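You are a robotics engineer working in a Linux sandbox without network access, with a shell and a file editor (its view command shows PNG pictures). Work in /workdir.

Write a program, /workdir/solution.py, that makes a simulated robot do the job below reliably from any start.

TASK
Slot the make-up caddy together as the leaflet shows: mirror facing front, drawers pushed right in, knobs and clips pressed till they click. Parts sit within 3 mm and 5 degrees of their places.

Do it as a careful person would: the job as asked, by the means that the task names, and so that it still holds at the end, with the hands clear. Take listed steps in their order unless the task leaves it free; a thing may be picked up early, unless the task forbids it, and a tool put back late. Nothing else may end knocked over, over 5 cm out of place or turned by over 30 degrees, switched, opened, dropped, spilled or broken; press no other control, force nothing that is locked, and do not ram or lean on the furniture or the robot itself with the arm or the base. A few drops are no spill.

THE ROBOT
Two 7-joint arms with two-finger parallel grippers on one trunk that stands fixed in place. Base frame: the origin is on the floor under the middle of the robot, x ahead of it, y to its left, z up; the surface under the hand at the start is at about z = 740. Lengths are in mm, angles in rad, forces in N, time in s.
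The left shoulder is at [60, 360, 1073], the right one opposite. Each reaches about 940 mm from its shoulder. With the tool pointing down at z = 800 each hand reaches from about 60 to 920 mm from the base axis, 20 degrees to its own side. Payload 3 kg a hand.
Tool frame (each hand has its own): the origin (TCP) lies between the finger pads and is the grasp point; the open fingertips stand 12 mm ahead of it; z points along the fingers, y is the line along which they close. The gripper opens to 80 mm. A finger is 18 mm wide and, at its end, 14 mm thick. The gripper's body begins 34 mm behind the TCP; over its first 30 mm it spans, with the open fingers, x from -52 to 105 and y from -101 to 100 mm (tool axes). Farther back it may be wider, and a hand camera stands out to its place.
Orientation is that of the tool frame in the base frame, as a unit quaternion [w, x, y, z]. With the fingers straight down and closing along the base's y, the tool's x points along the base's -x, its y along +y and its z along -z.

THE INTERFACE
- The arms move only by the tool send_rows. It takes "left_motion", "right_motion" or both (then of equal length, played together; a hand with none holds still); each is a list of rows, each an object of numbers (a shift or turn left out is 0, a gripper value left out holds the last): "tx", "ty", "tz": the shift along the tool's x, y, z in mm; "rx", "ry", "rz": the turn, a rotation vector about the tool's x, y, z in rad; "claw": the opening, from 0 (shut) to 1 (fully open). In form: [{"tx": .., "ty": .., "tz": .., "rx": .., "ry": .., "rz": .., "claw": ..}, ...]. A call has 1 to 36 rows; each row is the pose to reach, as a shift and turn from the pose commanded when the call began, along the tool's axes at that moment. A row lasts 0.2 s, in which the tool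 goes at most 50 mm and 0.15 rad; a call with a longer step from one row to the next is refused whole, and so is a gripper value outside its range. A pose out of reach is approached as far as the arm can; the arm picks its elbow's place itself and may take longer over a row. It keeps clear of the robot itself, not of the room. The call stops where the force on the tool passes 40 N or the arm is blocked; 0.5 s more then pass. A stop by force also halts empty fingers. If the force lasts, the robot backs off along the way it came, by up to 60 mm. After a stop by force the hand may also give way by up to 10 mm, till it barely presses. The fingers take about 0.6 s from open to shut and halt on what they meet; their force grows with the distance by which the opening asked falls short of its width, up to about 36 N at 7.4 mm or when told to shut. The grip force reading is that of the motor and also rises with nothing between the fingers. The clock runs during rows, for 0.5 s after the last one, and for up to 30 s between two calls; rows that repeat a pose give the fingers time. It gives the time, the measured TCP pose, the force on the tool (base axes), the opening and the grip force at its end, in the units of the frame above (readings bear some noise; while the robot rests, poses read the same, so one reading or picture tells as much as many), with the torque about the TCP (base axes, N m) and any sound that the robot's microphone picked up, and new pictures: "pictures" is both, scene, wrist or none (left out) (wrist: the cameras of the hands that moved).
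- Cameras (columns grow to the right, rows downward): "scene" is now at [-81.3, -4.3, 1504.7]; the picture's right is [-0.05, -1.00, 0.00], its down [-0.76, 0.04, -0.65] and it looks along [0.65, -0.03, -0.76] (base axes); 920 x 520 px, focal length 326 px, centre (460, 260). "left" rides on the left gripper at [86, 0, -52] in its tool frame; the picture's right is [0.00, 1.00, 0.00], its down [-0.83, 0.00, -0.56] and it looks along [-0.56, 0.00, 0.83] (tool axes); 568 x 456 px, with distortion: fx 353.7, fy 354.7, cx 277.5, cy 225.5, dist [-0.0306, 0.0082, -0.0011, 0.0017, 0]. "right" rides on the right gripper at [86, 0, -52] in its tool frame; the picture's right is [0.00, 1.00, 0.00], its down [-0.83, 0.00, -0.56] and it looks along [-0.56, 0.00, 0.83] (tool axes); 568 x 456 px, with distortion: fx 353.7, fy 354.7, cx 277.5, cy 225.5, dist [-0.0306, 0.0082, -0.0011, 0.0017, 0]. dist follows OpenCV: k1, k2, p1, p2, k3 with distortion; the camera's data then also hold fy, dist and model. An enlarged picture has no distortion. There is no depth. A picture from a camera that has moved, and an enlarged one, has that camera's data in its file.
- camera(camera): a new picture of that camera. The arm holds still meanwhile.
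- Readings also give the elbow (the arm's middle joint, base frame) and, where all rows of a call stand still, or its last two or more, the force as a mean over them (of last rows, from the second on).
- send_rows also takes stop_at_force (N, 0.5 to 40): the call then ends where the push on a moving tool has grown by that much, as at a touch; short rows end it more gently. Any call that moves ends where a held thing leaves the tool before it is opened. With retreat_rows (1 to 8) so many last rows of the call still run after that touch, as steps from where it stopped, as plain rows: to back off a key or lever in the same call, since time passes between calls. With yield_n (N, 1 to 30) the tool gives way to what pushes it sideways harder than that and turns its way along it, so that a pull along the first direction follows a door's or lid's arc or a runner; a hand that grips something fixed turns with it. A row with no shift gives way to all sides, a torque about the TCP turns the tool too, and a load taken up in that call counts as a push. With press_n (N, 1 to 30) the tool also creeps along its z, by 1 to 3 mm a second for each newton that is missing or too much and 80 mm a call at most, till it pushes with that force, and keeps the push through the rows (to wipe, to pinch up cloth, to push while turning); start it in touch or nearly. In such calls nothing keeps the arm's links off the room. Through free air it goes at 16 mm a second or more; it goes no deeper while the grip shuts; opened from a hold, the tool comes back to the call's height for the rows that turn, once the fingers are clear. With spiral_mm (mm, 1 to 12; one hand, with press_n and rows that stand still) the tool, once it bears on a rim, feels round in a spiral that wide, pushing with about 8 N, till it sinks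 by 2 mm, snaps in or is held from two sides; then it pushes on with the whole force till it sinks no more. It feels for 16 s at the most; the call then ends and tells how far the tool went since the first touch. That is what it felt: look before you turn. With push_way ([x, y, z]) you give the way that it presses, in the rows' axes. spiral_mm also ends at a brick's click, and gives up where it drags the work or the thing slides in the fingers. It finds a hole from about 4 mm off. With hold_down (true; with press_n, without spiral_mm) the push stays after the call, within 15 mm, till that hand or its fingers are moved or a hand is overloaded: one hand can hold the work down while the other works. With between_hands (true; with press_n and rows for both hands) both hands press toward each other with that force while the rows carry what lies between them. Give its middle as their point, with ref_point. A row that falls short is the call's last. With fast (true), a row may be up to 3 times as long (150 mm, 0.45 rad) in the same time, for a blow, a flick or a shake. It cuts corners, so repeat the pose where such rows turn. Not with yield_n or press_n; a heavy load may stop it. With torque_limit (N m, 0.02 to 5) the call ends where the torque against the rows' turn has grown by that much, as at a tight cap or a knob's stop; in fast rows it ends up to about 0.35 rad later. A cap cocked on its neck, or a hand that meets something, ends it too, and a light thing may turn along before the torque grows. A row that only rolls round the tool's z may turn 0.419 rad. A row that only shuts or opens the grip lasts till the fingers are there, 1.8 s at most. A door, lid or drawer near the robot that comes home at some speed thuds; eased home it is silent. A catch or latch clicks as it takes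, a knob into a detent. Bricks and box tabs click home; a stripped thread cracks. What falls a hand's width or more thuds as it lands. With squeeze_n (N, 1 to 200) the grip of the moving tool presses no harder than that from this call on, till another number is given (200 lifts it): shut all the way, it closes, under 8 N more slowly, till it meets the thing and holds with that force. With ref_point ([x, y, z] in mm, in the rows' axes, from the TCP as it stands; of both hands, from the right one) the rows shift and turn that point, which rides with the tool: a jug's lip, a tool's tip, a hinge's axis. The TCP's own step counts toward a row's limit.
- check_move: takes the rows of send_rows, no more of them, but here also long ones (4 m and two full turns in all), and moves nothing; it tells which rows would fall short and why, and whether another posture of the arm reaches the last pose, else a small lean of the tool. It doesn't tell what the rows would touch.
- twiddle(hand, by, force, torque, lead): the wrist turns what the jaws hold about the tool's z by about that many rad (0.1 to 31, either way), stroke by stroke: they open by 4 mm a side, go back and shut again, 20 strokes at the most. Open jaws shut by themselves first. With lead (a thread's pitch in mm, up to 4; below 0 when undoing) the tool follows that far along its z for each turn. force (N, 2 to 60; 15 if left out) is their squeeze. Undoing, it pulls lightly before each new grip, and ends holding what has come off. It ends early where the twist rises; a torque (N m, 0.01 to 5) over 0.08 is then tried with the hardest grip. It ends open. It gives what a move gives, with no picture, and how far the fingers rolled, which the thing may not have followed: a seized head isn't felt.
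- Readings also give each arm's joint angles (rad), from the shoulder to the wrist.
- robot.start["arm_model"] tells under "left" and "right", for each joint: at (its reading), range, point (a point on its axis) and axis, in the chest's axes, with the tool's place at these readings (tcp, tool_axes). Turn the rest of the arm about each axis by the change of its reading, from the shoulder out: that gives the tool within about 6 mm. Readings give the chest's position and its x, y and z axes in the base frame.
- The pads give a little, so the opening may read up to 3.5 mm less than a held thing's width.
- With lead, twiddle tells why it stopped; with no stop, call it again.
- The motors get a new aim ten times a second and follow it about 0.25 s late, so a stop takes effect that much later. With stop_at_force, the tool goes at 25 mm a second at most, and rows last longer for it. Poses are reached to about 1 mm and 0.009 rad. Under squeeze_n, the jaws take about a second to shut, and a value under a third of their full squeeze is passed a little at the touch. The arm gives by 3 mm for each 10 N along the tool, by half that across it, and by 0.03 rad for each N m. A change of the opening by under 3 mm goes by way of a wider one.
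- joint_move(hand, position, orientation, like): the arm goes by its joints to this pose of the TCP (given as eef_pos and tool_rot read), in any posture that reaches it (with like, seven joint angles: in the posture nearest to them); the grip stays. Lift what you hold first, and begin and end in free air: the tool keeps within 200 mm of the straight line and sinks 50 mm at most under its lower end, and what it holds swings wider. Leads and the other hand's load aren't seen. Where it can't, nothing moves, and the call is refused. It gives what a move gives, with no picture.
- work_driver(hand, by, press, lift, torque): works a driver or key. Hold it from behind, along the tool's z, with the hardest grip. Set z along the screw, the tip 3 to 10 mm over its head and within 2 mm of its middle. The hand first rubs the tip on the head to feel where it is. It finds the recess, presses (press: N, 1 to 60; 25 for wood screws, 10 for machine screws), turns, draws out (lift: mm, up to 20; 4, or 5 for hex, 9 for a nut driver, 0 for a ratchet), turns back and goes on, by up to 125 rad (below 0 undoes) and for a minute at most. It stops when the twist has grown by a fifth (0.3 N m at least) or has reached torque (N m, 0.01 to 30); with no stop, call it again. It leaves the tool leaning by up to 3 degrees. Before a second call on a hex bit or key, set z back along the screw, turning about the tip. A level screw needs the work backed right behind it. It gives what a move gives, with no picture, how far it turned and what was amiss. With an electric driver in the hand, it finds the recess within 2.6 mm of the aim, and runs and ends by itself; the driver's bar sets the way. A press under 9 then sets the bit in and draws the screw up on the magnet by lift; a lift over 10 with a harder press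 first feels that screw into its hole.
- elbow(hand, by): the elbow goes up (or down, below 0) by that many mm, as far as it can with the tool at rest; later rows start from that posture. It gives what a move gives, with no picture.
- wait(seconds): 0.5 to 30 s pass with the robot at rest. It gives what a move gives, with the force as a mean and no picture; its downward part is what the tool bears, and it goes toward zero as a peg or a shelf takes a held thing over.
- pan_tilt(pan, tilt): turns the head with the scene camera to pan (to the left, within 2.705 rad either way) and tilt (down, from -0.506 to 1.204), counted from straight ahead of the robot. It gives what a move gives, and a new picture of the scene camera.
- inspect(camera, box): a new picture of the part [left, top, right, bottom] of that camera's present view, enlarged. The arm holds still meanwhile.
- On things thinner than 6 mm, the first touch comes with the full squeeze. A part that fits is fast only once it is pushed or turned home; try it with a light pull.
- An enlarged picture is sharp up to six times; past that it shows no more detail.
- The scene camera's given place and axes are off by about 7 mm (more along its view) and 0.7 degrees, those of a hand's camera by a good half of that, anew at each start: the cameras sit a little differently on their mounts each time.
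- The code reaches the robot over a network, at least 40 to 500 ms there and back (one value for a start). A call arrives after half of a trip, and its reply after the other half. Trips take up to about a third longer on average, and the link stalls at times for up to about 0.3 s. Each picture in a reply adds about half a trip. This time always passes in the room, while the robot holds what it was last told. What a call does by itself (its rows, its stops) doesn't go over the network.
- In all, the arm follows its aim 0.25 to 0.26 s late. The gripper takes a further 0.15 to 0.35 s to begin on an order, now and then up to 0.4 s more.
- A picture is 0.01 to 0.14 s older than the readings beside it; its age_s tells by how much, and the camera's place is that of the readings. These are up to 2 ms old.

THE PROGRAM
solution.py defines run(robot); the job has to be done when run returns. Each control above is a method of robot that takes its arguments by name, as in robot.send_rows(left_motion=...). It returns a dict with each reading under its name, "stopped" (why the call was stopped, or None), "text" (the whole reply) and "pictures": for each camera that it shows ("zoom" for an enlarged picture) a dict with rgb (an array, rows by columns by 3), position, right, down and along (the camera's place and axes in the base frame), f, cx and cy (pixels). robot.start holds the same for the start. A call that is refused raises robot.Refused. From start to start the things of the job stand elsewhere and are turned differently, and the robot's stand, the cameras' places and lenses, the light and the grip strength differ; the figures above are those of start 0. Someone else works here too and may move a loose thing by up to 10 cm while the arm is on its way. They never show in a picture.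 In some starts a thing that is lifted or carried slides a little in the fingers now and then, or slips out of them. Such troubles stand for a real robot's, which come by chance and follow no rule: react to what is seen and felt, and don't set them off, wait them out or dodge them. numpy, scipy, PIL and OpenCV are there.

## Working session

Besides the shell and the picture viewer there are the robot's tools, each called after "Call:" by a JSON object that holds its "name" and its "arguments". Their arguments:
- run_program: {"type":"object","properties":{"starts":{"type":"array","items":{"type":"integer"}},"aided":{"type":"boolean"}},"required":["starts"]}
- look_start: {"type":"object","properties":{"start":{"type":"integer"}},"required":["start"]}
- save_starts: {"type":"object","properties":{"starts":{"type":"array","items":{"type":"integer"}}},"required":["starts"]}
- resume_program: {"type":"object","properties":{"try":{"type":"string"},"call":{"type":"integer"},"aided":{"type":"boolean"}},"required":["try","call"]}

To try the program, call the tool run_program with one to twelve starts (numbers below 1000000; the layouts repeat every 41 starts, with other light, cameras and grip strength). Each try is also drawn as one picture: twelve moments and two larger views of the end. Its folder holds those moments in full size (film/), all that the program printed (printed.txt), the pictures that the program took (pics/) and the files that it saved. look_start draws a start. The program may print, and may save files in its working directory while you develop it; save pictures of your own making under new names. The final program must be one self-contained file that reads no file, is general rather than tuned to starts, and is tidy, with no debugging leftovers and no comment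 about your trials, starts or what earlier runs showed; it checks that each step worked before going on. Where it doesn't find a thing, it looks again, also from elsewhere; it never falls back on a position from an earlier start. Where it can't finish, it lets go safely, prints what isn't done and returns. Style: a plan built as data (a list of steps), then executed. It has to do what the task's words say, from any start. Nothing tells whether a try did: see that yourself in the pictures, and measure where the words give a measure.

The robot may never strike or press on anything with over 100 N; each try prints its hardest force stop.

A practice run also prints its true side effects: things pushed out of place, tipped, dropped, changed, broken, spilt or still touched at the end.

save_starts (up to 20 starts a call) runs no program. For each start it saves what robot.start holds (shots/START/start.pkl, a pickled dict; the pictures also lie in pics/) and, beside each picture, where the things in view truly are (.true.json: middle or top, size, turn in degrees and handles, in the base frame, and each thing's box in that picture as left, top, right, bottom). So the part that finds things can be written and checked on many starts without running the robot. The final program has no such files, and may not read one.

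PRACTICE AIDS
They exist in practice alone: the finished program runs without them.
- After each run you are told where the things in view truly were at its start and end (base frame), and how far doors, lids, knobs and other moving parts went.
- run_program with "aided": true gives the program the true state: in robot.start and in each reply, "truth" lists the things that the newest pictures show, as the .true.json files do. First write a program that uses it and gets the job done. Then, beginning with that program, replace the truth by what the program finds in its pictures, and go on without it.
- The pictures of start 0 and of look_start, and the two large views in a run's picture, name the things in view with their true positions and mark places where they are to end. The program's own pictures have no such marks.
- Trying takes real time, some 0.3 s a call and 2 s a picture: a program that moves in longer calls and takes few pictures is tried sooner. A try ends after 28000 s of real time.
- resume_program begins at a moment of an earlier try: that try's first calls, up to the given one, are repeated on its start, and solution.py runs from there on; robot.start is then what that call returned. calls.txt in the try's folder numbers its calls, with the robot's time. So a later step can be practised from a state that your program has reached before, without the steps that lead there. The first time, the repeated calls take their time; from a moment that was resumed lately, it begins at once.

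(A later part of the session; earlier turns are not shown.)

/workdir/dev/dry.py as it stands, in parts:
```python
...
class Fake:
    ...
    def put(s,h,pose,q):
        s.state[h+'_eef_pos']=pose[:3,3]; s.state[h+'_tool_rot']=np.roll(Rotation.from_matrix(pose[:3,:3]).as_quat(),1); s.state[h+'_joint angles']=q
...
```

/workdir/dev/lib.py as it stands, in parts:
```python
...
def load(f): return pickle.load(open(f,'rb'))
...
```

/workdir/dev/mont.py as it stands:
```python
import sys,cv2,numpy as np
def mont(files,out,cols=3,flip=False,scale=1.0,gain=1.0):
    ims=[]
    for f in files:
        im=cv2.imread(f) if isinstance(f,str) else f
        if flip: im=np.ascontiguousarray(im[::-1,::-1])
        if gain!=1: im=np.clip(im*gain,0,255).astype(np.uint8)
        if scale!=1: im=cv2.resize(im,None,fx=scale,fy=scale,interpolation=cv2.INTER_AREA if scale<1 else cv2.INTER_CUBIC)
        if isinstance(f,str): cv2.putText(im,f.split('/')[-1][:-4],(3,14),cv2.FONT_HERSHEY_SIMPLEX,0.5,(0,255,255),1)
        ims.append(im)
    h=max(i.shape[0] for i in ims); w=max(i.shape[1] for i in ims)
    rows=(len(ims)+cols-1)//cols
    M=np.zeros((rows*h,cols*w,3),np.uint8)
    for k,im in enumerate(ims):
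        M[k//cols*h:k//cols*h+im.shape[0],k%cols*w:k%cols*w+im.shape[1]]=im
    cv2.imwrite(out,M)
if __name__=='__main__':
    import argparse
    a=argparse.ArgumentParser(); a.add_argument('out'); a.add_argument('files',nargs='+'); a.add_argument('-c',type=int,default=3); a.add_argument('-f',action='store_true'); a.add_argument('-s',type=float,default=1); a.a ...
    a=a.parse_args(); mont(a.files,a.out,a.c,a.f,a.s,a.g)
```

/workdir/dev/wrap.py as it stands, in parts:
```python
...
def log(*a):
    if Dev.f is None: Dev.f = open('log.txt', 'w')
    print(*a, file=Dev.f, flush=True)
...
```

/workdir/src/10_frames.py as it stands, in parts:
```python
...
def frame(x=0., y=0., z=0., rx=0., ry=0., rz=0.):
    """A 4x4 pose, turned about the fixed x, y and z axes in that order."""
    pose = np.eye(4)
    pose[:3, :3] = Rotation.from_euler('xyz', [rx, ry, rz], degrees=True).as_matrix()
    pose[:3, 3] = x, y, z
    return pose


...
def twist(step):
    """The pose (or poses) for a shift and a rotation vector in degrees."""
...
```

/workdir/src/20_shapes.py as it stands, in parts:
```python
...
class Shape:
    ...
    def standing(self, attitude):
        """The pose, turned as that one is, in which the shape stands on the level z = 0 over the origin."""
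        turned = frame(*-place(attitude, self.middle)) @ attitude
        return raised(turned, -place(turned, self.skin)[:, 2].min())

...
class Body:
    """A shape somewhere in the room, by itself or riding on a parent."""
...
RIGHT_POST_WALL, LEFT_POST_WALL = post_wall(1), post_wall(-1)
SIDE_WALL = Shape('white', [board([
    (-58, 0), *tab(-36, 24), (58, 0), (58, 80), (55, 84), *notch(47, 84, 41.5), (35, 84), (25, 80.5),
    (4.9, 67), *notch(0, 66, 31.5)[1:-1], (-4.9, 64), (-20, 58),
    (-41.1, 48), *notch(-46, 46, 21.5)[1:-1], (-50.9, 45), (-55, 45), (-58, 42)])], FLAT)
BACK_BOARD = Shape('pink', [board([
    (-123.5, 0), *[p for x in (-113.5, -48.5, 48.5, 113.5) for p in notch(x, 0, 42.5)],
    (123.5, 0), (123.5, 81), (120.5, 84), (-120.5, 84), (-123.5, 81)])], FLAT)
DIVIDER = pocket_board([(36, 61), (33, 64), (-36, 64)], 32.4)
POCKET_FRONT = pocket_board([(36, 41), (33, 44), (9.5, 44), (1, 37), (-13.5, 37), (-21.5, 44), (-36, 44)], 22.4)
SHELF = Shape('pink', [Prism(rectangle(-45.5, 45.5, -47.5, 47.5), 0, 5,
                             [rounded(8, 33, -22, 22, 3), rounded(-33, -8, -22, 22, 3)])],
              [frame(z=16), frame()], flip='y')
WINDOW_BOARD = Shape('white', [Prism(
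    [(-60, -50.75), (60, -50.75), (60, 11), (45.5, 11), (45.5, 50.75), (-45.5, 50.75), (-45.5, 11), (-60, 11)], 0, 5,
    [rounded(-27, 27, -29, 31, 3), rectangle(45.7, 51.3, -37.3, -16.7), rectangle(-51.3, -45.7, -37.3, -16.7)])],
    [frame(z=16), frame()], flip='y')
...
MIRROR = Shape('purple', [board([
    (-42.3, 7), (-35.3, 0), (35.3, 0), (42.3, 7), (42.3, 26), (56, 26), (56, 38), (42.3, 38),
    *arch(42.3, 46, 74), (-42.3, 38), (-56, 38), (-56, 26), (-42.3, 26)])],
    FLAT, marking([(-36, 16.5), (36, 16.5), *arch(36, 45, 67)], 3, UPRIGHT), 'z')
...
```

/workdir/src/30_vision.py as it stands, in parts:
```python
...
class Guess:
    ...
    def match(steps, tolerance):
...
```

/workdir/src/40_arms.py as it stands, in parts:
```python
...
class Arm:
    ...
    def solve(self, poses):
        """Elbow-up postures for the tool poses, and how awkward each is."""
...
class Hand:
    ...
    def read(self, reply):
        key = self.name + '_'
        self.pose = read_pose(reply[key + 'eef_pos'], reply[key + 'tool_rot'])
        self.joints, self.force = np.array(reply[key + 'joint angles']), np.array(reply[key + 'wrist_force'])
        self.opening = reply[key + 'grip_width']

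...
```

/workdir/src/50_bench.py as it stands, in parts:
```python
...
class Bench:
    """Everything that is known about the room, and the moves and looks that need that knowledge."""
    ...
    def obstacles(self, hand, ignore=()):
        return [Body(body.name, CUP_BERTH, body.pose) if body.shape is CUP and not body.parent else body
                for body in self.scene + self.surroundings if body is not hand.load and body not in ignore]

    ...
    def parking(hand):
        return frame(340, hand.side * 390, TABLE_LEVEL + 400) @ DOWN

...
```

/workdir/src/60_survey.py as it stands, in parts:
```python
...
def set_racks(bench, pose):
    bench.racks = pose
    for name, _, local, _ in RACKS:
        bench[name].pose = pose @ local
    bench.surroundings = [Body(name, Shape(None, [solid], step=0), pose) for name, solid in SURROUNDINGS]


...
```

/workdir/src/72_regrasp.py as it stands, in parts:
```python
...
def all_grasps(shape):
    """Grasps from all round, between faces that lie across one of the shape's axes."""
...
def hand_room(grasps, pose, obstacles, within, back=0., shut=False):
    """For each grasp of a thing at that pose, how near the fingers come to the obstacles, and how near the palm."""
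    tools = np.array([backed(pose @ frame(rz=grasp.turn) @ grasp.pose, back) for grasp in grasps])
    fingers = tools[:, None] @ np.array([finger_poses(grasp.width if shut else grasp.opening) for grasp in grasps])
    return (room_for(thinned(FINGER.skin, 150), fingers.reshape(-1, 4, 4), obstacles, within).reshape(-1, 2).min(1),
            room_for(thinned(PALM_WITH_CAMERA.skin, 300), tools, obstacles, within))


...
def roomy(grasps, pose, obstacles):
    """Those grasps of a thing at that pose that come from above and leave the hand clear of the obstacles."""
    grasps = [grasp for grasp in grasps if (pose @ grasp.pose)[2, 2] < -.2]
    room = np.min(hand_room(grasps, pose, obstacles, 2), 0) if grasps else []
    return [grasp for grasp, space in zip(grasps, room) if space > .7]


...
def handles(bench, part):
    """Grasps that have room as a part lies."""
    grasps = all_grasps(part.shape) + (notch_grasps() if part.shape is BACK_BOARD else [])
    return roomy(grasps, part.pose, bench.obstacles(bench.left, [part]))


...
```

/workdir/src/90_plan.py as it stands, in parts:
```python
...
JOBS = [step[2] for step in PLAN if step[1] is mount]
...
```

View /workdir/runs/034_start51/film.png

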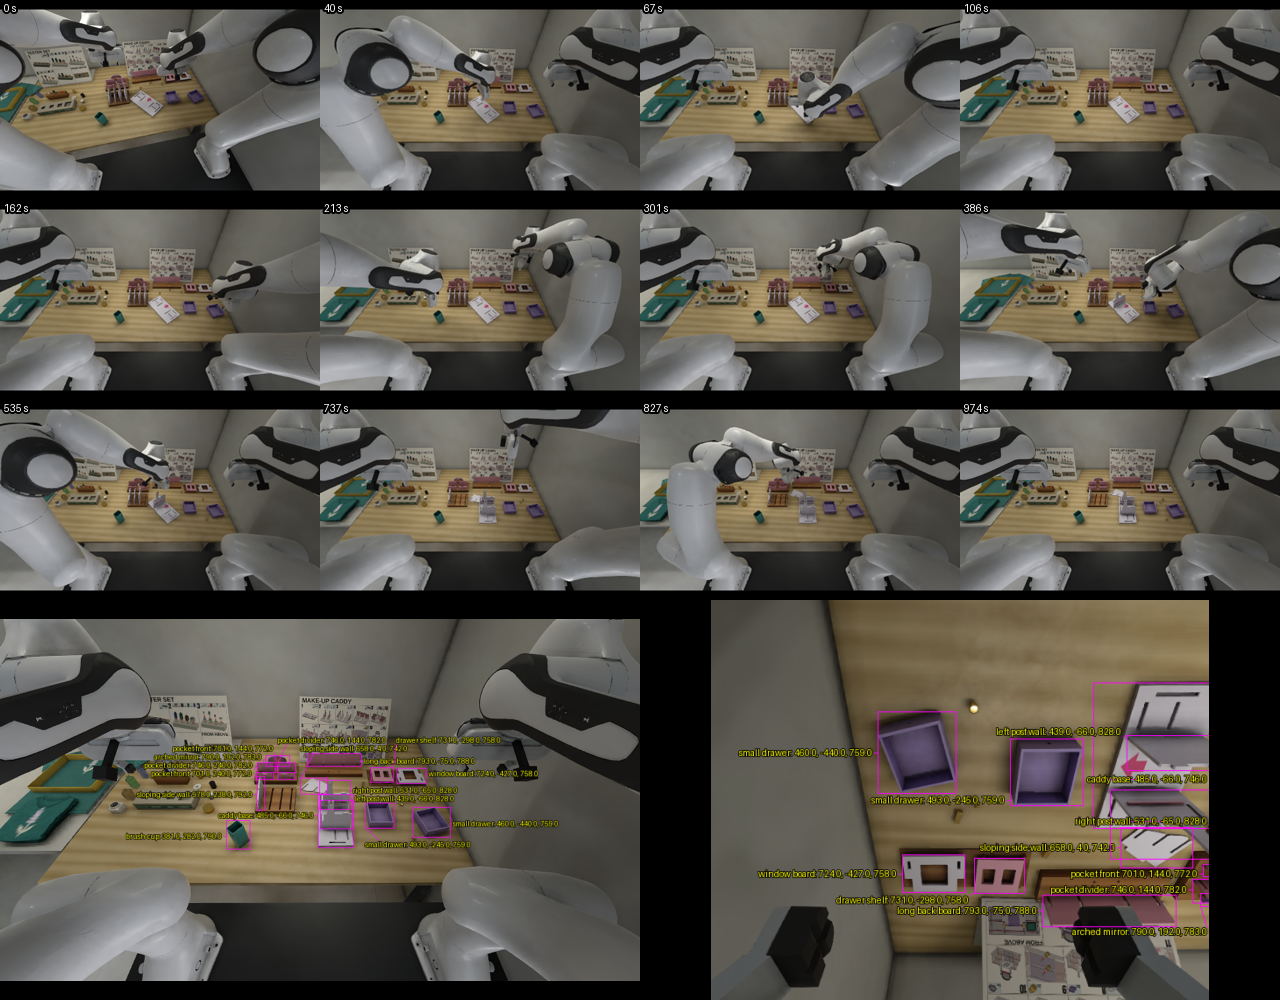

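```bash
cd /workdir; cat dev/lib.py; cat dev/dry.py; tail -32 runs/034_start51/log.txt | cut -c1-150; ls runs/034_start51 | grep state
```

```text
import glob,sys,pickle,time,json
import numpy as np,cv2
sys.path.insert(0,'/workdir/dev')
from mont import mont
for _f in sorted(glob.glob('/workdir/src/[0-9]*.py')):
    exec(compile(open(_f).read(),_f,'exec'))
def load(f): return pickle.load(open(f,'rb'))
def overlay(view,bodies,scene,scale=2,flip=True,gain=1.2):
    im=cv2.resize(np.clip(view.rgb[...,::-1]*gain,0,255).astype(np.uint8),None,fx=scale,fy=scale,interpolation=cv2.INTER_CUBIC)
    P,D=view.edges_of(bodies,scene)
    if len(P):
        px,d,n=view.across(P,D); off,cl=view.nearest_edge(px,n,1.5)
        ok=(cl>.3)&(abs(off)<2*np.hypot(.4,.15*view.focal/d))
        for p,o in zip(px,ok):
            cv2.circle(im,tuple(np.int32(((p+.5)*scale-.5)*16)),int(8*scale),(0,255,0) if o else (0,0,255),-1,cv2.LINE_AA,4)
    return np.ascontiguousarray(im[::-1,::-1]) if flip and view.pose[2,1]>0 else im
def oldview(f,h,cal=True):
    import meas
    d=load('/workdir/runs/'+f+'.pkl'); p=meas.L0(f,h) if cal else d['pic']
    T=aim(p['position'],p['along'],p['down']); v=View(p,T); v.state=d['state']; v.extra=d['extra']; return v
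def toolpose(st,h):
    T=np.eye(4); q=st[h+'_tool_rot']; T[:3,:3]=Rotation.from_quat([*q[1:],q[0]]).as_matrix(); T[:3,3]=st[h+'_eef_pos']; return T
np.set_printoptions(precision=2,suppress=True,linewidth=170)
def rectify(view,T,ur,vr,s=5,w=0,outline=None,gain=1.3,grid=10):
    """T: frame whose x,y span the plane"""
    u=np.arange(ur[0],ur[1],1/s); v=np.arange(vr[1],vr[0],-1/s)
    U,V=np.meshgrid(u,v); px=view.project(place(T,np.stack([U,V,U*0+w],-1)))[0].astype('f')
    im=np.clip(cv2.remap(np.ascontiguousarray(view.rgb[...,::-1]),px,None,cv2.INTER_CUBIC)*gain,0,255).astype(np.uint8)
    ov=im.copy()
    if grid:
        for a in np.arange(np.ceil(ur[0]/grid)*grid,ur[1],grid):
            c=int(round((a-ur[0])*s)); cv2.line(ov,(c,0),(c,im.shape[0]),(255,255,0),1); cv2.putText(im,f'{a:g}',(c+1,10),0,0.35,(0,255,255),1)
        for a in np.arange(np.ceil(vr[0]/grid)*grid,vr[1],grid):
            c=int(round((vr[1]-a)*s)); cv2.line(ov,(0,c),(im.shape[1],c),(255,255,0),1); cv2.putText(im,f'{a:g}',(0,c-1),0,0.35,(0,255,255),1)
        im=cv2.addWeighted(im,.85,ov,.15,0)
    for loop in outline or []:
        p=np.c_[(loop[:,0]-ur[0])*s,(vr[1]-loop[:,1])*s]
        cv2.polylines(im,[np.int32(p*16)],True,(0,255,0),1,cv2.LINE_AA,4)
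    return im
"""kinematic dry run with perfect perception: python dev/dry.py starts..."""
import sys,os
os.environ['OMP_NUM_THREADS']=os.environ['OPENBLAS_NUM_THREADS']='1'
exec(open('/workdir/dev/lib.py').read())
import traceback,builtins
V='-v' in sys.argv
class Fake:
    class Refused(Exception): pass
    def __init__(s,start):
        s.start=start; s.state={k:v for k,v in start.items() if k not in('pictures',)}; s.n=0; s.worst={}
    def put(s,h,pose,q):
        s.state[h+'_eef_pos']=pose[:3,3]; s.state[h+'_tool_rot']=np.roll(Rotation.from_matrix(pose[:3,:3]).as_quat(),1); s.state[h+'_joint angles']=q
    def reply(s): s.n+=1; return dict(s.state,stopped=None,text='click',heard='snap',clock=s.n)
    def joint_move(s,hand,position,orientation,like):
        s.put(hand,read_pose(position,orientation),like); return s.reply()
    def wait(s,seconds): return s.reply()
    def send_rows(s,**k):
        for h in('left','right'):
            rows=k.get(h+'_motion')
            if not rows: continue
            H=getattr(B,h); P=H.pose@twist([[r.get(a,0)*f for a,f in zip(('tx','ty','tz','rx','ry','rz'),[1]*3+[180/np.pi]*3)] for r in rows])
            (q,),(aw,)=H.arm.follow(np.array([[H.pose,*P]]),H.joints[None]); q,aw=q[1:],aw[1:]
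            if np.isinf(aw).any() or abs(np.diff(np.r_[H.joints[None],q],axis=0)).max()>1.2: note(f'{h} rows infeasible at {P[-1][:3,3]} jump {abs(np.diff(np.r_[H.joints[None],q],axis=0)).max(0)}')
            if 'tx' in rows[0]:
                c=H.clearance(P,q,H.other.bodies(),20).min()
                if c<10: note(f'{h} near other arm {c:.0f}')
                load,H.load=H.load,None
                for b in B.scene+B.surroundings:
                    if b is load or (s.label=='turn the base to the hands' and load): continue
                    c=H.clearance(P,q,[b],3).min()
                    if c<.5 and not(H.opening<1): note(f'{h} hand touches {b.name} {c:.1f}')
                H.load=load
            s.put(h,P[-1],q[-1])
            if 'claw' in rows[-1]:
                w=rows[-1]['claw']*80
                if w==0 and GR[0] and GR[0].width and sys._getframe(4).f_code.co_name=='close_on': w=GR[0].width-.5
                s.state[h+'_grip_width']=w
        return s.reply()
def note(m):
    if (R.label,m[:28]) not in NOTES: NOTES.add((R.label,m[:28])); builtins.print('   !',R.label,':',m)
GR=[None]; _bg=best_grasp
def best_grasp(bench,hand,part,*a):
    t=time.time(); m,g=_bg(bench,hand,part,*a); GR[0]=g
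    if V or (g and m<-6 and sys._getframe(1).f_code.co_name=='grip'): builtins.print(f'     {hand.name} {part.name} {m:.1f} {time.time()-t:.1f}s',g and f'{g.pose[:3,3]} z {g.pose[:3,2]} x {g.pose[:3,0]} turn {g.turn} lean {g.lean}')
    if (not g or m<-6.5) and W and (sys._getframe(1).f_code.co_name=='grip' or sys._getframe(3).f_code.co_name=='make_room' or sys._getframe(1).f_code.co_name=='reach_for'): why(bench,hand,part,*a)
    return m,g
W='-w' in sys.argv
def why(bench,hand,part,grasps,later,along=()):
    out=[]
    for g in grasps:
        poses=np.array([backed(g.seat(part)@g.pose,d) for d in(70,25,0)]+[p@g.pose for p in later]+[backed(later[-1]@g.pose,30)])
        q,aw=[np.concatenate(r,1)[0] for r in zip(*map(hand.arm.follow,[poses[None,:3],poses[None,3:]]))]; bad=[]
        for b in bench.obstacles(hand,[part]):
            c=hand.clearance(poses,q,[b],5,g.opening)
            if c.min()<2.5: bad.append((round(c.min(),1),b.name,int(c.argmin())))
        out.append((np.isinf(aw).any()*100-min([b[0] for b in bad]+[3]),f'        {g.pose[:3,3]} z {g.pose[:3,2]} x {g.pose[:3,0]} t{g.turn} l{g.lean} aw {aw.max():.1f}@{aw.argmax()} '+' '.join(f'{n}@{k}:{c:.1f}' for c,n,k in sorted(bad)[:4])))
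    builtins.print('      why',part.name); [builtins.print(o[1]) for o in sorted(out)[:6]]
_fw=Bench.free_way
def fw(self,hand,goal,posture):
    r=_fw(self,hand,goal,posture); obstacles=self.obstacles(hand)+hand.other.bodies()
    if r is None and '-n' in sys.argv:
        q=np.linspace(hand.joints,posture,20); P=hand.arm.forward(q)[0]
        builtins.print('      no way',hand.name,hand.pose[:3,3],'->',goal[:3,3],goal[:3,2],hand.joints,posture,[(b.name,hand.clearance(P,q,[b],30).round().tolist()) for b in obstacles if hand.clearance(P,q,[b],30).min()<24])
    return r
Bench.free_way=fw
def fake_locate(self,bodies,spot,radius=0,closely=True):
    for b in bodies:
        if b.shape is KNOB and b.pose[2,2]>-.9: z=b.pose[:3,2]; b.pose=frame(*b.pose[:2,3],740,rz=np.degrees(np.arctan2(z[1],z[0])))@frame(z=6.5,ry=88)
Bench.locate=fake_locate
Bench.examine=lambda self,b,pose: fake_locate(self,[b],0)
_sa=set_aside
def set_aside(bench,thing,site,*job):
    a=thing.middle; t=time.time(); r=_sa(bench,thing,site,*job); builtins.print('     aside',R.label,':',thing.name,a,'->',thing.middle,r,f'{time.time()-t:.0f}s'); return r
def fit(gs,views,scene):
    for g in gs: g.support=1.
    return 1.
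refine=fit
track=way_round=lambda *a: 1.
Hand.picture=lambda s,p: Body('view',None,s.pose@s.camera.mount)
if not V: print=lambda *a: None
def fake_survey(bench,n):
    dice=np.random.default_rng(n)
    t=json.load(open(f'/workdir/shots/{n%30}/pics/000_scene.true.json')); t=t['things'] if isinstance(t,dict) else t
    get=lambda name:[x for x in t if x['name']==name]
    for h in(bench.left,bench.right): h.line(raised(h.pose,max(1070-h.pose[2,3],1))); bench.park(h)
    for name,shape,_,parts in RACKS:
        bench.things[name]=Body(name,shape); bench.things.update({p:Body(p,f,pose,bench[name]) for p,f,pose in parts})
    set_racks(bench,frame(*get('long back board')[0]['centre'][:2],740))
    bench.things.update({name:Body(name,shape) for name,shape in {**LARGE_THINGS,**SMALL_THINGS}.items()})
    at=lambda x,z,d=0: frame(*x['centre'][:2],z,rz=x['yaw']+d)
    bench['base'].pose=at(get('caddy base')[0],752,0)
    if n>=30: bench['base'].pose=bench['base'].pose@frame(rz=180)
    for nm,x in zip(('lower drawer','upper drawer'),get('small drawer')): bench[nm].pose=at(x,740)
    bench['cup'].pose=at(get('brush cup')[0],740); bench['shelf'].pose=at(get('drawer shelf')[0],756); bench['window board'].pose=at(get('window board')[0],756)
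    bench['upper knob'].pose=bench.racks@frame(-45.5,-25,22); bench['lower knob'].pose=bench.racks@frame(-45.5,25,22)
    todo=[('left clip',frame()),('right clip',frame())]+[[],[('lower knob',frame(z=6.5,ry=88))],[('lower knob',frame(z=16,rx=180))]][n%3]
    for nm,rest in todo:
        bench[nm].local=None
        while 1:
            p=bench.racks@frame(dice.uniform(-200,-75),dice.uniform(-160,150),rz=dice.uniform(0,360))@rest
            if room_for(bench[nm].shape.skin,p[None],bench.scene,20)[0]>GAP: break
        bench[nm].pose=p
GAP=12
for st in PLAN:
    if st[1] is mount: st[2].force=.01
_mis=misplacement; FIRST=set()
def misplacement(bench,part,views):
    if (part.name,R) not in FIRST and '-p' in sys.argv and [st for st in PLAN if st[0]==part.name][0][2].pushes and 'drawer' not in part.name: FIRST.add((part.name,R)); part.local=raised(bench.jobs[part.name].home,3)
    return _mis(bench,part,views)
def begin(n):
    global R,B,NOTES
    R=Fake(load(f'/workdir/shots/{n%30}/start.pkl')); R.label='survey'; NOTES=set(); B=Bench(R,JOBS); fake_survey(B,n)
for n in [int(a) for a in sys.argv[1:] if a[0]!='-']:
    t0=time.time(); begin(n)
    builtins.print('== start',n)
    for label,action,*args in PLAN[1:]:
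        R.label=label
        if V: builtins.print('  ',label,f'{time.time()-t0:.0f}s')
        try: action(B,*args)
        except Trouble as e:
            builtins.print('   TROUBLE',label,':',e)
            for h in(B.left,B.right): h.load=None; h.busy=False; R.put(h.name,B.parking(h),h.arm.solve(B.parking(h))[0][0]); h.read(R.state); h.aimed=h.pose
            if action is mount: B[args[0].part].parent=B['base']; B[args[0].part].local=args[0].home
    builtins.print('   site',untwist(B['base'].pose)[[0,1,5]],'calls',R.n,f'{time.time()-t0:.0f}s',flush=True)
  < pick_up 0s False
  > free_up right side wall
  > drag right side wall
  < drag 0s False
TROUBLE the right side wall lies where the fingers do not get at it
GAVE UP right side wall
#438 973.5 r joint n1 [0 0 0]   -> [ 339.9 -390.3 1139.3] F [ 0.6 -0.9  0.3] T [-0.03  0.    0.04] w 79.7  
end clock 974 real 950 calls 438 rss 394 cpu 147
wall rack None [578.83 174.75 740.71   0.     0.    -0.02]
right post wall base [48.56  0.69  0.11  0.16 -0.04 90.02]
left post wall base [-48.5  -0.    0.    0.   -0.   90. ]
right side wall None [688.4  -18.8  743.39 -82.86 -41.67  41.69]
left side wall wall rack [-0.  63.  13.5 -0.   0.   0. ]
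pocket rack None [745.96 192.19 740.93   0.     0.    -0.01]
right pocket front pocket rack [-45.  -48.   13.5  -0.    0.  -90. ]
left pocket front pocket rack [-45.   48.   13.5  -0.    0.   90. ]
right divider pocket rack [ -0.  -48.   13.5  -0.    0.  -90. ]
left divider pocket rack [-0.  48.  13.5 -0.   0.  90. ]
mirror pocket rack [ 44.   0.   6.  -0.   0. -90.]
back rack None [770.93 -74.82 740.93   0.     0.    -0.01]
back board back rack [ 22.   0.   6.  -0.   0. -90.]
stand None [ 725.9  -358.81  740.93    0.      0.     -0.01]
base None [484.94 -65.58 752.84   0.14  -0.01   0.53]
lower drawer None [ 492.93 -244.74  740.91    0.02    0.01  -89.76]
upper drawer None [ 459.47 -440.11  740.92   -0.04   -0.1   -76.41]
cup None [380.68 282.05 740.93   0.01  -0.06 -40.16]
shelf None [ 730.92 -298.29  756.94    0.03   -0.     88.15]
window board None [ 723.58 -426.63  756.94    0.06   -0.04  -90.09]
left clip None [ 676.95 -206.9   740.93   -0.      0.    161.66]
right clip None [ 589.49 -380.31  740.93    0.     -0.    -14.11]
lower knob None [ 563.88 -347.36  747.43   99.26   40.45 -102.78]
upper knob None [ 390.4  -360.15  746.17   -0.33   -0.46 -126.53]
state01.pkl
state02.pkl
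state03.pkl
state04.pkl
state05.pkl
state06.pkl
```

```bash
cd /workdir; cat > dev/endstate.py <<'E'
"""exec after dry.py (no args): bench_at(run, step, from_end) gives a fake bench"""
import re
def bench_at(run,step,end=False):
    global R,B,NOTES
    d=glob.glob(f'/workdir/runs/{run}*')[0]; st=load(f'{d}/state{step:02d}.pkl')
    R=Fake(load('/workdir/shots/0/start.pkl')); R.label='x'; NOTES=set(); R.start=dict(R.start); B=Bench(R,JOBS)
    for h in B.hands: h.arm.__dict__.update(st['arms'][h.name]); h.camera.mount=st['cams'][h.name][0]
    B.things={n:Body(n,eval(s),l) for n,s,l,p in st['things']}
    for n,s,l,p in st['things']: B[n].parent=B.things.get(p); B[n].seated=p=='base'
    set_racks(B,st['racks'])
    if end:
        for line in open(d+'/log.txt').read().split('end clock')[1].split('\n')[1:]:
            m=re.match(r'(.*) \[(.*)\]',line)
            if m:
                n=[n for n in B.things if m[1].startswith(n+' ')][0]; B[n].parent=B.things.get(m[1][len(n)+1:]); B[n].local=twist(np.array(m[2].split(),float))
    for h in B.hands: R.put(h.name,B.parking(h),h.arm.solve(B.parking(h))[0][0]); h.read(R.state); h.aimed=h.pose; h.reply={'clock':0}
    return B
E
cat > dev/t40.py <<'E'
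exec(open('/workdir/dev/dry.py').read()); exec(open('/workdir/dev/endstate.py').read())
P=builtins.print
b=bench_at('034_start51',6,True); part=b['right side wall']
table=roomy(all_grasps(SIDE_WALL),part.pose,b.surroundings[:1]); P(len(all_grasps(SIDE_WALL)),len(table),len(handles(b,part)))
for g in table[::2]: P(g.pose[:3,3],'z',g.pose[:3,2],'y',g.pose[:3,1],g.width,round(g.cost,1),[(o.name,round(float(np.min(hand_room([g],part.pose,[o],2))),1)) for o in b.obstacles(b.left,[part]) if np.min(hand_room([g],part.pose,[o],2))<1])
for name,shape in (('post',RIGHT_POST_WALL),('side',SIDE_WALL),('mirror',MIRROR),('div',DIVIDER),('front',POCKET_FRONT),('shelf',SHELF),('window',WINDOW_BOARD),('back',BACK_BOARD)):
    for rest in shape.rests:
        pose=frame(450,0,b.racks[2,3])@shape.standing(rest); gs=roomy(all_grasps(shape),pose,b.surroundings[:1]); P(name,len(gs),sorted({round(g.width) for g in gs}))
E
python dev/t40.py
```

```text
1627 2 0
[-53.62 -10.5   22.5 ] z [ 0.  1. -0.] y [0. 0. 1.] 45.0 2.0 [('base', -5.5), ('table', 1.0)]
post 32 [5, 20]
post 56 [20, 21, 24, 25]
side 2 [45]
side 2 [45]
mirror 12 [12, 74]
mirror 12 [12, 74]
div 37 [64, 72]
div 37 [64, 72]
front 31 [44, 52, 72]
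front 31 [44, 52, 72]
shelf 32 [12, 16]
shelf 32 [12, 16]
window 55 [20, 22, 33, 62]
window 55 [20, 22, 33, 62]
back 0 []
back 0 []
```

```bash
cd /workdir; grep -H "slipped out" runs/02[4-9]_*/printed.txt runs/03*/printed.txt | sed 's/runs\///; s/\/printed.txt//; s/: the / | /; s/ slipped.*//' | awk -F'|' '{print $2}' | sort | uniq -c | sort -rn; for r in 034_start44 034_start49 034_start53; do echo $r; grep -B6 -A8 "TROUBLE.*side wall slipped" runs/$r/log.txt | sed "s/ T \[[^]]*\]//; s/  */ /g" | cut -c1-170 | grep -v "w 80\|w 79"; grep -A30 "TROUBLE.*side wall slipped" runs/$r/log.txt | grep seek; done
```

```text
      5  lower knob
      4  lower drawer
      4  cup
      3  upper drawer
      3  left side wall
      2  window board
      2  right side wall
      2  right divider
      2  right clip
      2  left post wall
      2  left clip
      1  upper knob
      1  shelf
      1  left pocket front
034_start44
#346 738.8 l send_ n1 [0 0 0] 0.2125 -> [651.3 138.4 887.9] F [ 0.3 -0.6 0. ] w 16.6 
#347 740.7 l send_ n6 [-0.4 0. 48.3] -> [626.7 138.3 847. ] F [ 0.6 0.4 -0.4] w 16.6 
#348 742.9 l send_ n7 [ 0. 0. 22.] {'stop_at_force': 6} -> [616.3 138.9 827.6] F [-0.3 0.1 1. ] w 16.6 
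#349 744.3 l send_ n1 [0 0 0] 0.0 -> [616.4 138.9 827.7] F [ 0.2 -0.7 0.7] w 4.5 
#350 746.7 l send_ n8 [ 14. 0. -24.2] {'stop_at_force': 12} -> [615. 138.3 855.8] F [-0.7 0.3 -0.1] w 4.5 
#351 749.2 l send_ n10 [ 90.8 -0.5 -154.8] -> [614.9 137.7 982.4] F [0.2 0.3 0.9] w 0.1 STOP stopped in row 8 (left hand): the held thing left the tool 
TROUBLE the left side wall slipped out of the fingers
 > regroup
#352 751.3 l send_ n7 [ 0. 0. -30.] {'stop_at_force': 8} -> [ 630. 138.4 1007.3] F [-0.1 -0.2 0. ] w 0.1 
#354 756.1 l joint n1 [0 0 0] -> [ 512.4 295.6 1152.6] F [-0.7 -0.4 -0.5] w 0.1 
#355 758.4 l joint n1 [0 0 0] -> [ 339.7 390.3 1140. ] F [-0.3 -0.1 0.2] w 0.1 
  f072 0.7s seek left side wall views 1 r 200 q 0.36 [637.67 148.1  742.18 -89.31 -15.56  15.41]
  f073 3.2s seek left side wall views 3 r 57 q 0.87 [ 625.57  146.84  766.24 -103.79  -12.31   15.89]
034_start49
 f058 0.1s track base [-0.48 0.09 -0.23 0.05 0.09 -0.01] sup 0.89
 f059 0.1s track right side wall [-0.26 0.34 -0.4 0.07 -0.11 0.04] sup 0.90
 sight: mates off [-0. 0. 0.] in hand [ 0.18 0.43 -0.61 0.1 0.11 0.08]
#276 563.0 l send_ n22 [-48.5 -0.2 85.6] {'stop_at_force': 6} -> [600.1 -27.3 903.8] F [ 0.7 -1.6 -0.9] w 0.1 STOP stopped in row 9 (left hand): the held thing left the t
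TROUBLE the right side wall slipped out of the fingers
 > regroup
#277 565.1 l send_ n7 [ 0. 0. -30.] {'stop_at_force': 8} -> [599.7 -12.7 929.8] F [ 1.2 -0.2 0.1] w 0.1 
#279 569.5 l joint n1 [0 0 0] -> [ 523.8 207.7 1099.4] F [-0.5 -0.1 0.7] w 0.1 
#280 571.6 l joint n1 [0 0 0] -> [ 339.6 389.9 1140.2] F [ 0.4 -0.5 0.2] w 0.1 
  f061 1.4s seek right side wall views 1 r 200 q 0.49 [627.8  -26.31 743.01  49.95  92.37  92.87]
  f062 5.1s seek right side wall views 3 r 57 q 0.86 [600.19 -29.64 770.13 -24.48  24.56  87.26]
034_start53
#288 542.9 l send_ n1 [0 0 0] 0.2125 -> [650.6 196. 889.2] F [-0.9 0.4 0.3] w 17.1 
#289 544.7 l send_ n6 [ 0.1 0.2 48.1] -> [626.6 196.2 847.4] F [-1. 0.4 0.6] w 17.1 
#290 546.7 l send_ n7 [ 0. 0. 22.] {'stop_at_force': 6} -> [616.1 195. 828.1] F [ 0.6 0. -0.3] w 17.1 
#291 547.9 l send_ n1 [0 0 0] 0.0 -> [615.6 195.2 828.3] F [-0.6 1. 1.1] w 4.6 
#292 550.1 l send_ n8 [ 14. -0. -24.3] {'stop_at_force': 12} -> [615.5 195.8 856.3] F [ 0.5 0. -0.1] w 4.6 
#293 552.2 l send_ n10 [ 89.6 -0.6 -154.8] -> [615.8 194.9 956.2] F [-0.2 0.2 1.1] w 0.2 STOP stopped in row 7 (left hand): the held thing left the tool 
TROUBLE the right side wall slipped out of the fingers
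 > regroup
#294 554.4 l send_ n8 [ 0. -0. -30.] {'stop_at_force': 8} -> [631.2 194.1 982.2] F [-1. 0.2 0.1] w 0.2 
#296 559.2 l joint n1 [0 0 0] -> [ 507.1 318.2 1136.1] F [ 0.2 -0.2 -1.1] w 0.2 
#297 561.2 l joint n1 [0 0 0] -> [ 339.6 389.8 1140.1] F [-0.9 -0.7 -0.5] w 0.2 
  f064 1.4s seek right side wall views 1 r 200 q 0.17 [ 695.64  211.8   742.27   31.83 -108.73 -108.82]
  f065 5.3s seek right side wall views 3 r 57 q 0.25 [599.96 198.27 758.93   0.39  -5.1   -0.66]
```

```bash
cd /workdir; grep -v "^#" runs/034_start44/log.txt | sed -n '/DEV DROP lower knob/,/== step 19/p' | grep -v "grasp.*-inf" | sed 's/  */ /g' | cut -c1-150 | head -90
```

```text
DEV DROP lower knob from [ 709. -160. 883.]
TROUBLE dev drop
 > regroup
 f166 0.1s track base [ 0.16 0.22 -0.6 -0.15 -0.08 -0.29] sup 0.80
 f167 2.2s seek lower knob views 1 r 200 q 0.50 [ 704.28 -167.01 746.03 22.22 86.01 -22.99]
 f168 3.5s seek lower knob views 3 r 27 q 0.70 [ 706.49 -166.51 746.02 26.3 85.14 -27.23]
 f169 0.1s | right clip [-0.5 1.44 -0.08 -0.01 0. 0.02] sup 0.95 n 42
 < regroup
== step 18 lower knob calls 888 clock 1840 real 1991
 > make_room lower knob
 > set_aside lower knob lower knob
 grasp 0.6s -3.6 right lower knob [ 0. 8.22 16.66] z [-0. -0.91 -0.41] x [ 0. 0.41 -0.91] turn 90 lean 0
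 grasp 1.3s -3.0 right lower knob [-9.43 0. 5.33] z [ 0.96 -0.15 -0.25] x [-0.29 -0.54 -0.79] turn 0 lean 0
 f170 0.1s | lower knob [-0.63 0.76 0. 0.01 0.02 0.43] sup 0.87 n 90
 posture r dev 0.25 wall 45 from [-0.09 -0.07 -0.15 2.64 0.29 0.79 -1. ] want [-0.36 -0.04 -0. 2.68 0.44 0.65 -2.31] got [-0.11 -0.04 -0.26 2.68 0.42 
 f171 3.5s seek lower knob views 3 r 27 q 0.72 [ 419.09 -380.1 746.02 -1.65 88. 1.71]
 < set_aside 39s True
 grasp 0.5s -4.0 right lower knob [ 0. 8.22 16.66] z [-0. -0.91 -0.41] x [ 0. 0.41 -0.91] turn 90 lean 0
 < make_room 40s right
 grasp 0.6s -4.0 right lower knob [ 0. 8.22 16.66] z [-0. -0.91 -0.41] x [ 0. 0.41 -0.91] turn 90 lean 0
 f172 0.1s | lower knob [-0.48 0.66 -0.05 0. 0. -0.31] sup 0.86 n 78
 f173 0.2s track base [ 0.54 -0.41 -0.44 -0.21 -0.15 0.24] sup 0.91
 f174 0.2s track lower knob [-0.83 0.52 0.62 -0.23 0.28 0.16] sup 0.83
 sight: mates off [-0.1 0.08 -0. ] in hand [-0.66 0.62 1.76 -0.28 0.46 0.19]
 f175 0.2s track base [ 0.08 0.11 -0.2 -0.23 -0.15 0.07] sup 0.89
 f176 0.0s track lower knob [ 0. -0. -0. -0. -0. 0.] sup 0.00
TROUBLE the lower knob is not seen in the hand
 > regroup
 f177 0.1s track base [-0.01 -0.41 -0.01 0.01 0.03 -0.11] sup 0.84
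 < regroup
== step 18 lower knob calls 942 clock 1947 real 2077
 f178 0.2s track base [-0.64 0.57 -0.59 -0.17 -0.07 0.06] sup 0.91
 f179 0.0s track lower knob [-0.17 0.38 0.53 -0.18 0.25 0.11] sup 0.81
 sight: mates off [-0.12 0.15 0.02] in hand [-1. 0.48 2.52 -0.22 0.77 0.11]
 f180 0.2s track base [ 0.52 0.03 -0.1 -0.27 -0.07 0.07] sup 0.90
 f181 0.1s track lower knob [ 0. 0. 0. -0. -0. 0.] sup 0.00
TROUBLE the lower knob is not seen in the hand
 > regroup
 f182 0.1s track base [-0.17 0.23 -0.18 0.04 -0.01 -0.1 ] sup 0.84
 < regroup
== step 18 lower knob calls 964 clock 1985 real 2112
 f183 0.2s track base [ 0.47 -0.02 -0.31 -0.21 -0.13 0.1 ] sup 0.90
 f184 0.0s track lower knob [-0.11 0.44 0.01 -0.23 0.19 0.13] sup 0.88
 sight: mates off [-0.21 0.12 0. ] in hand [-1.16 0.54 2.61 -0.27 1.02 0.16]
 f185 0.5s track base [ 0.07 -0.05 -0.15 -0.22 -0.15 0.02] sup 0.90
 f186 0.1s track lower knob [-0. 0. 0. 0. 0. 0.] sup 0.00
TROUBLE the lower knob is not seen in the hand
 > regroup
 f187 0.2s track base [-0.71 0.16 -0.15 0.04 0.02 -0.14] sup 0.85
 < regroup
== step 18 lower knob calls 986 clock 2024 real 2146
 f188 0.2s track base [ 0.05 -0.12 -0.35 -0.15 -0.06 0.08] sup 0.90
 f189 0.3s track lower knob [-0.55 0.52 1.08 -0.25 0.16 0.13] sup 0.85
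 sight: mates off [-0.24 0.2 0.01] in hand [-1.84 0.63 3.87 -0.3 1.22 0.15]
 f190 0.2s track base [ 0.05 0.06 -0.05 -0.24 -0.07 0.06] sup 0.90
 f191 0.0s track lower knob [ 0. -0. -0. 0. 0. 0.] sup 0.00
TROUBLE the lower knob is not seen in the hand
 > regroup
 f192 0.1s track base [-0.12 0.21 -0.23 0.07 0.01 -0.16] sup 0.83
 < regroup
== step 18 lower knob calls 1008 clock 2061 real 2179
 f193 0.2s track base [-0.1 -0.05 -0.22 -0.18 -0.07 -0. ] sup 0.91
 f194 0.0s track lower knob [-0.08 0.47 -0.02 -0.3 0.22 0.23] sup 0.86
 sight: mates off [-0.27 0.29 -0.02] in hand [-1.98 0.59 3.97 -0.36 1.47 0.25]
 f195 0.3s track base [ 0.37 0.01 -0. -0.24 -0.13 0.09] sup 0.90
 f196 0.1s track lower knob [ 0. 0. 0. 0. -0. 0.] sup 0.00
TROUBLE the lower knob is not seen in the hand
 > regroup
 f197 0.2s track base [-0.39 -0.05 -0.28 0.04 0.01 -0.05] sup 0.84
 < regroup
== step 18 lower knob calls 1030 clock 2098 real 2211
 f198 0.2s track base [ 0.55 0.08 -0.29 -0.24 -0.09 0.11] sup 0.90
 f199 0.0s track lower knob [-0.22 0.49 0.06 -0.3 0.21 0.21] sup 0.81
 sight: mates off [-0.31 0.43 -0.06] in hand [-2.25 0.6 4.08 -0.37 1.73 0.25]
 f200 0.2s track base [ 0.06 -0.3 -0.06 -0.25 -0.11 0. ] sup 0.89
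 f201 0.0s track lower knob [-0. 0. 0. -0. 0. 0.] sup 0.00
TROUBLE the lower knob is not seen in the hand
 > regroup
 f202 0.1s track base [-0.68 0.06 0.31 0.01 -0.01 -0.21] sup 0.84
 < regroup
== step 18 lower knob calls 1052 clock 2137 real 2242
 f203 0.2s track base [ 0.36 0.03 -0.13 -0.25 -0.07 0.15] sup 0.90
 f204 0.0s track lower knob [ 0.04 0.47 -0.17 -0.3 0.22 0.23] sup 0.81
 sight: mates off [-0.3 0.56 -0.1 ] in hand [-2.3 0.59 4.04 -0.37 1.99 0.27]
 f205 0.2s track base [ 0.1 -0.13 -0.13 -0.26 -0.09 0.01] sup 0.90
 f206 0.0s track lower knob [-0. 0. -0. -0. 0. 0.] sup 0.00
TROUBLE the lower knob is not seen in the hand
 > regroup
 f207 0.1s track base [-0.33 0.42 0.06 0.01 0. -0.04] sup 0.84
 < regroup
```

```bash
cd /workdir; python - <<'E'
import cv2,numpy as np
ims=[cv2.imread(f'runs/034_start44/f{n}.jpg') for n in (174,176)]
im=np.vstack(ims); cv2.imwrite('pics/a.png',cv2.resize(im,None,fx=.62,fy=.62))
E
grep -n "f17[3-6]" runs/034_start44/log.txt | cut -c1-60; sed -n '/f172 0/,/f177 0/p' runs/034_start44/log.txt | sed "s/ T \[[^]]*\]//; s/  */ /g" | cut -c1-150
```

```text
1148:  f173 0.2s track base [ 0.54 -0.41 -0.44 -0.21 -0.15  
1149:  f174 0.2s track lower knob [-0.83  0.52  0.62 -0.23  
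1152:  f175 0.2s track base [ 0.08  0.11 -0.2  -0.23 -0.15  
1153:  f176 0.0s track lower knob [ 0. -0. -0. -0. -0.  0.] 
 f172 0.1s | lower knob [-0.48 0.66 -0.05 0. 0. -0.31] sup 0.86 n 78
#918 1905.7 r send_ n1 [0 0 0] 0.325 -> [ 461.7 -378.9 819.7] F [-0.4 0.5 0.3] w 26.3 
#919 1907.6 r send_ n6 [ 0.4 0.6 48.2] -> [ 443.5 -379. 775.9] F [1.3 0.6 0. ] w 26.3 
#920 1909.8 r send_ n7 [-0. 0. 22.] {'stop_at_force': 6} -> [ 435.5 -379. 755.6] F [ 0. 0.3 -1.2] w 26.3 
#921 1911.3 r send_ n1 [0 0 0] 0.0 -> [ 435.7 -378.9 755.6] F [ 0.2 -0.9 0.4] w 12.9 
#922 1913.9 r send_ n9 [ 10.5 -0. -26. ] {'stop_at_force': 12} -> [ 435.1 -379.3 782.6] F [0. 0.1 1.4] w 12.9 
#923 1916.3 r send_ n7 [ 43.8 -0.4 -108.7] -> [ 436.3 -379.9 901.2] F [-0.5 -0.4 0.3] w 12.9 
#924 1918.9 r joint n1 [0 0 0] -> [ 481.9 -198.3 899.6] F [-0.3 0.1 -0.9] w 12.9 
#925 1921.3 r send_ n8 [-48.4 0. 110.6] -> [ 481.5 -198.1 778. ] F [-0.3 0.4 1. ] w 12.9 
#926 1924.0 l joint n1 [0 0 0] -> [ 455.9 12.1 1018.3] F [ 0.1 -1.1 0.6] w 79.6 
 f173 0.2s track base [ 0.54 -0.41 -0.44 -0.21 -0.15 0.24] sup 0.91
 f174 0.2s track lower knob [-0.83 0.52 0.62 -0.23 0.28 0.16] sup 0.83
 sight: mates off [-0.1 0.08 -0. ] in hand [-0.66 0.62 1.76 -0.28 0.46 0.19]
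#930 1928.5 r send_ n8 [24.4 0.2 9.9] {'stop_at_force': 6} -> [ 482.9 -172. 779.4] F [-0.4 -0.6 0.4] w 12.9 
 f175 0.2s track base [ 0.08 0.11 -0.2 -0.23 -0.15 0.07] sup 0.89
 f176 0.0s track lower knob [ 0. -0. -0. -0. -0. 0.] sup 0.00
TROUBLE the lower knob is not seen in the hand
 > regroup
#934 1932.4 l send_ n7 [ 0.2 0. -29.6] {'stop_at_force': 8} -> [ 455.6 16.9 1047.5] F [-0.2 0. -0.4] w 79.6 
#935 1934.7 r send_ n7 [ -0. 0.1 -29.3] {'stop_at_force': 8} -> [ 482.4 -183.3 806. ] F [0.3 0.1 0.6] w 12.9 
#936 1937.1 l joint n1 [0 0 0] -> [ 340.4 390.3 1139.1] F [-0.4 1.5 -0.1] w 79.6 
#937 1939.1 r send_ n6 [ 37.7 0.1 -85.1] -> [ 481.3 -183.1 900. ] F [-0.3 0.2 -0.5] w 12.9 
#938 1941.1 r joint n1 [0 0 0] -> [ 448.5 -269.6 1044.4] F [-0.6 0.1 0.4] w 12.9 
#939 1943.1 r joint n1 [0 0 0] -> [ 340.3 -389.8 1140.1] F [-0.3 0.1 -0.6] w 12.9 
#940 1945.3 l joint n1 [0 0 0] -> [ 461.3 176.5 1100.2] F [ 0.1 -0.4 0.3] w 79.6 
#941 1947.4 l joint n1 [0 0 0] -> [ 391.1 -118.7 965.3] F [ 0. 0.5 -0.4] w 79.6 
 f177 0.1s track base [-0.01 -0.41 -0.01 0.01 0.03 -0.11] sup 0.84
```

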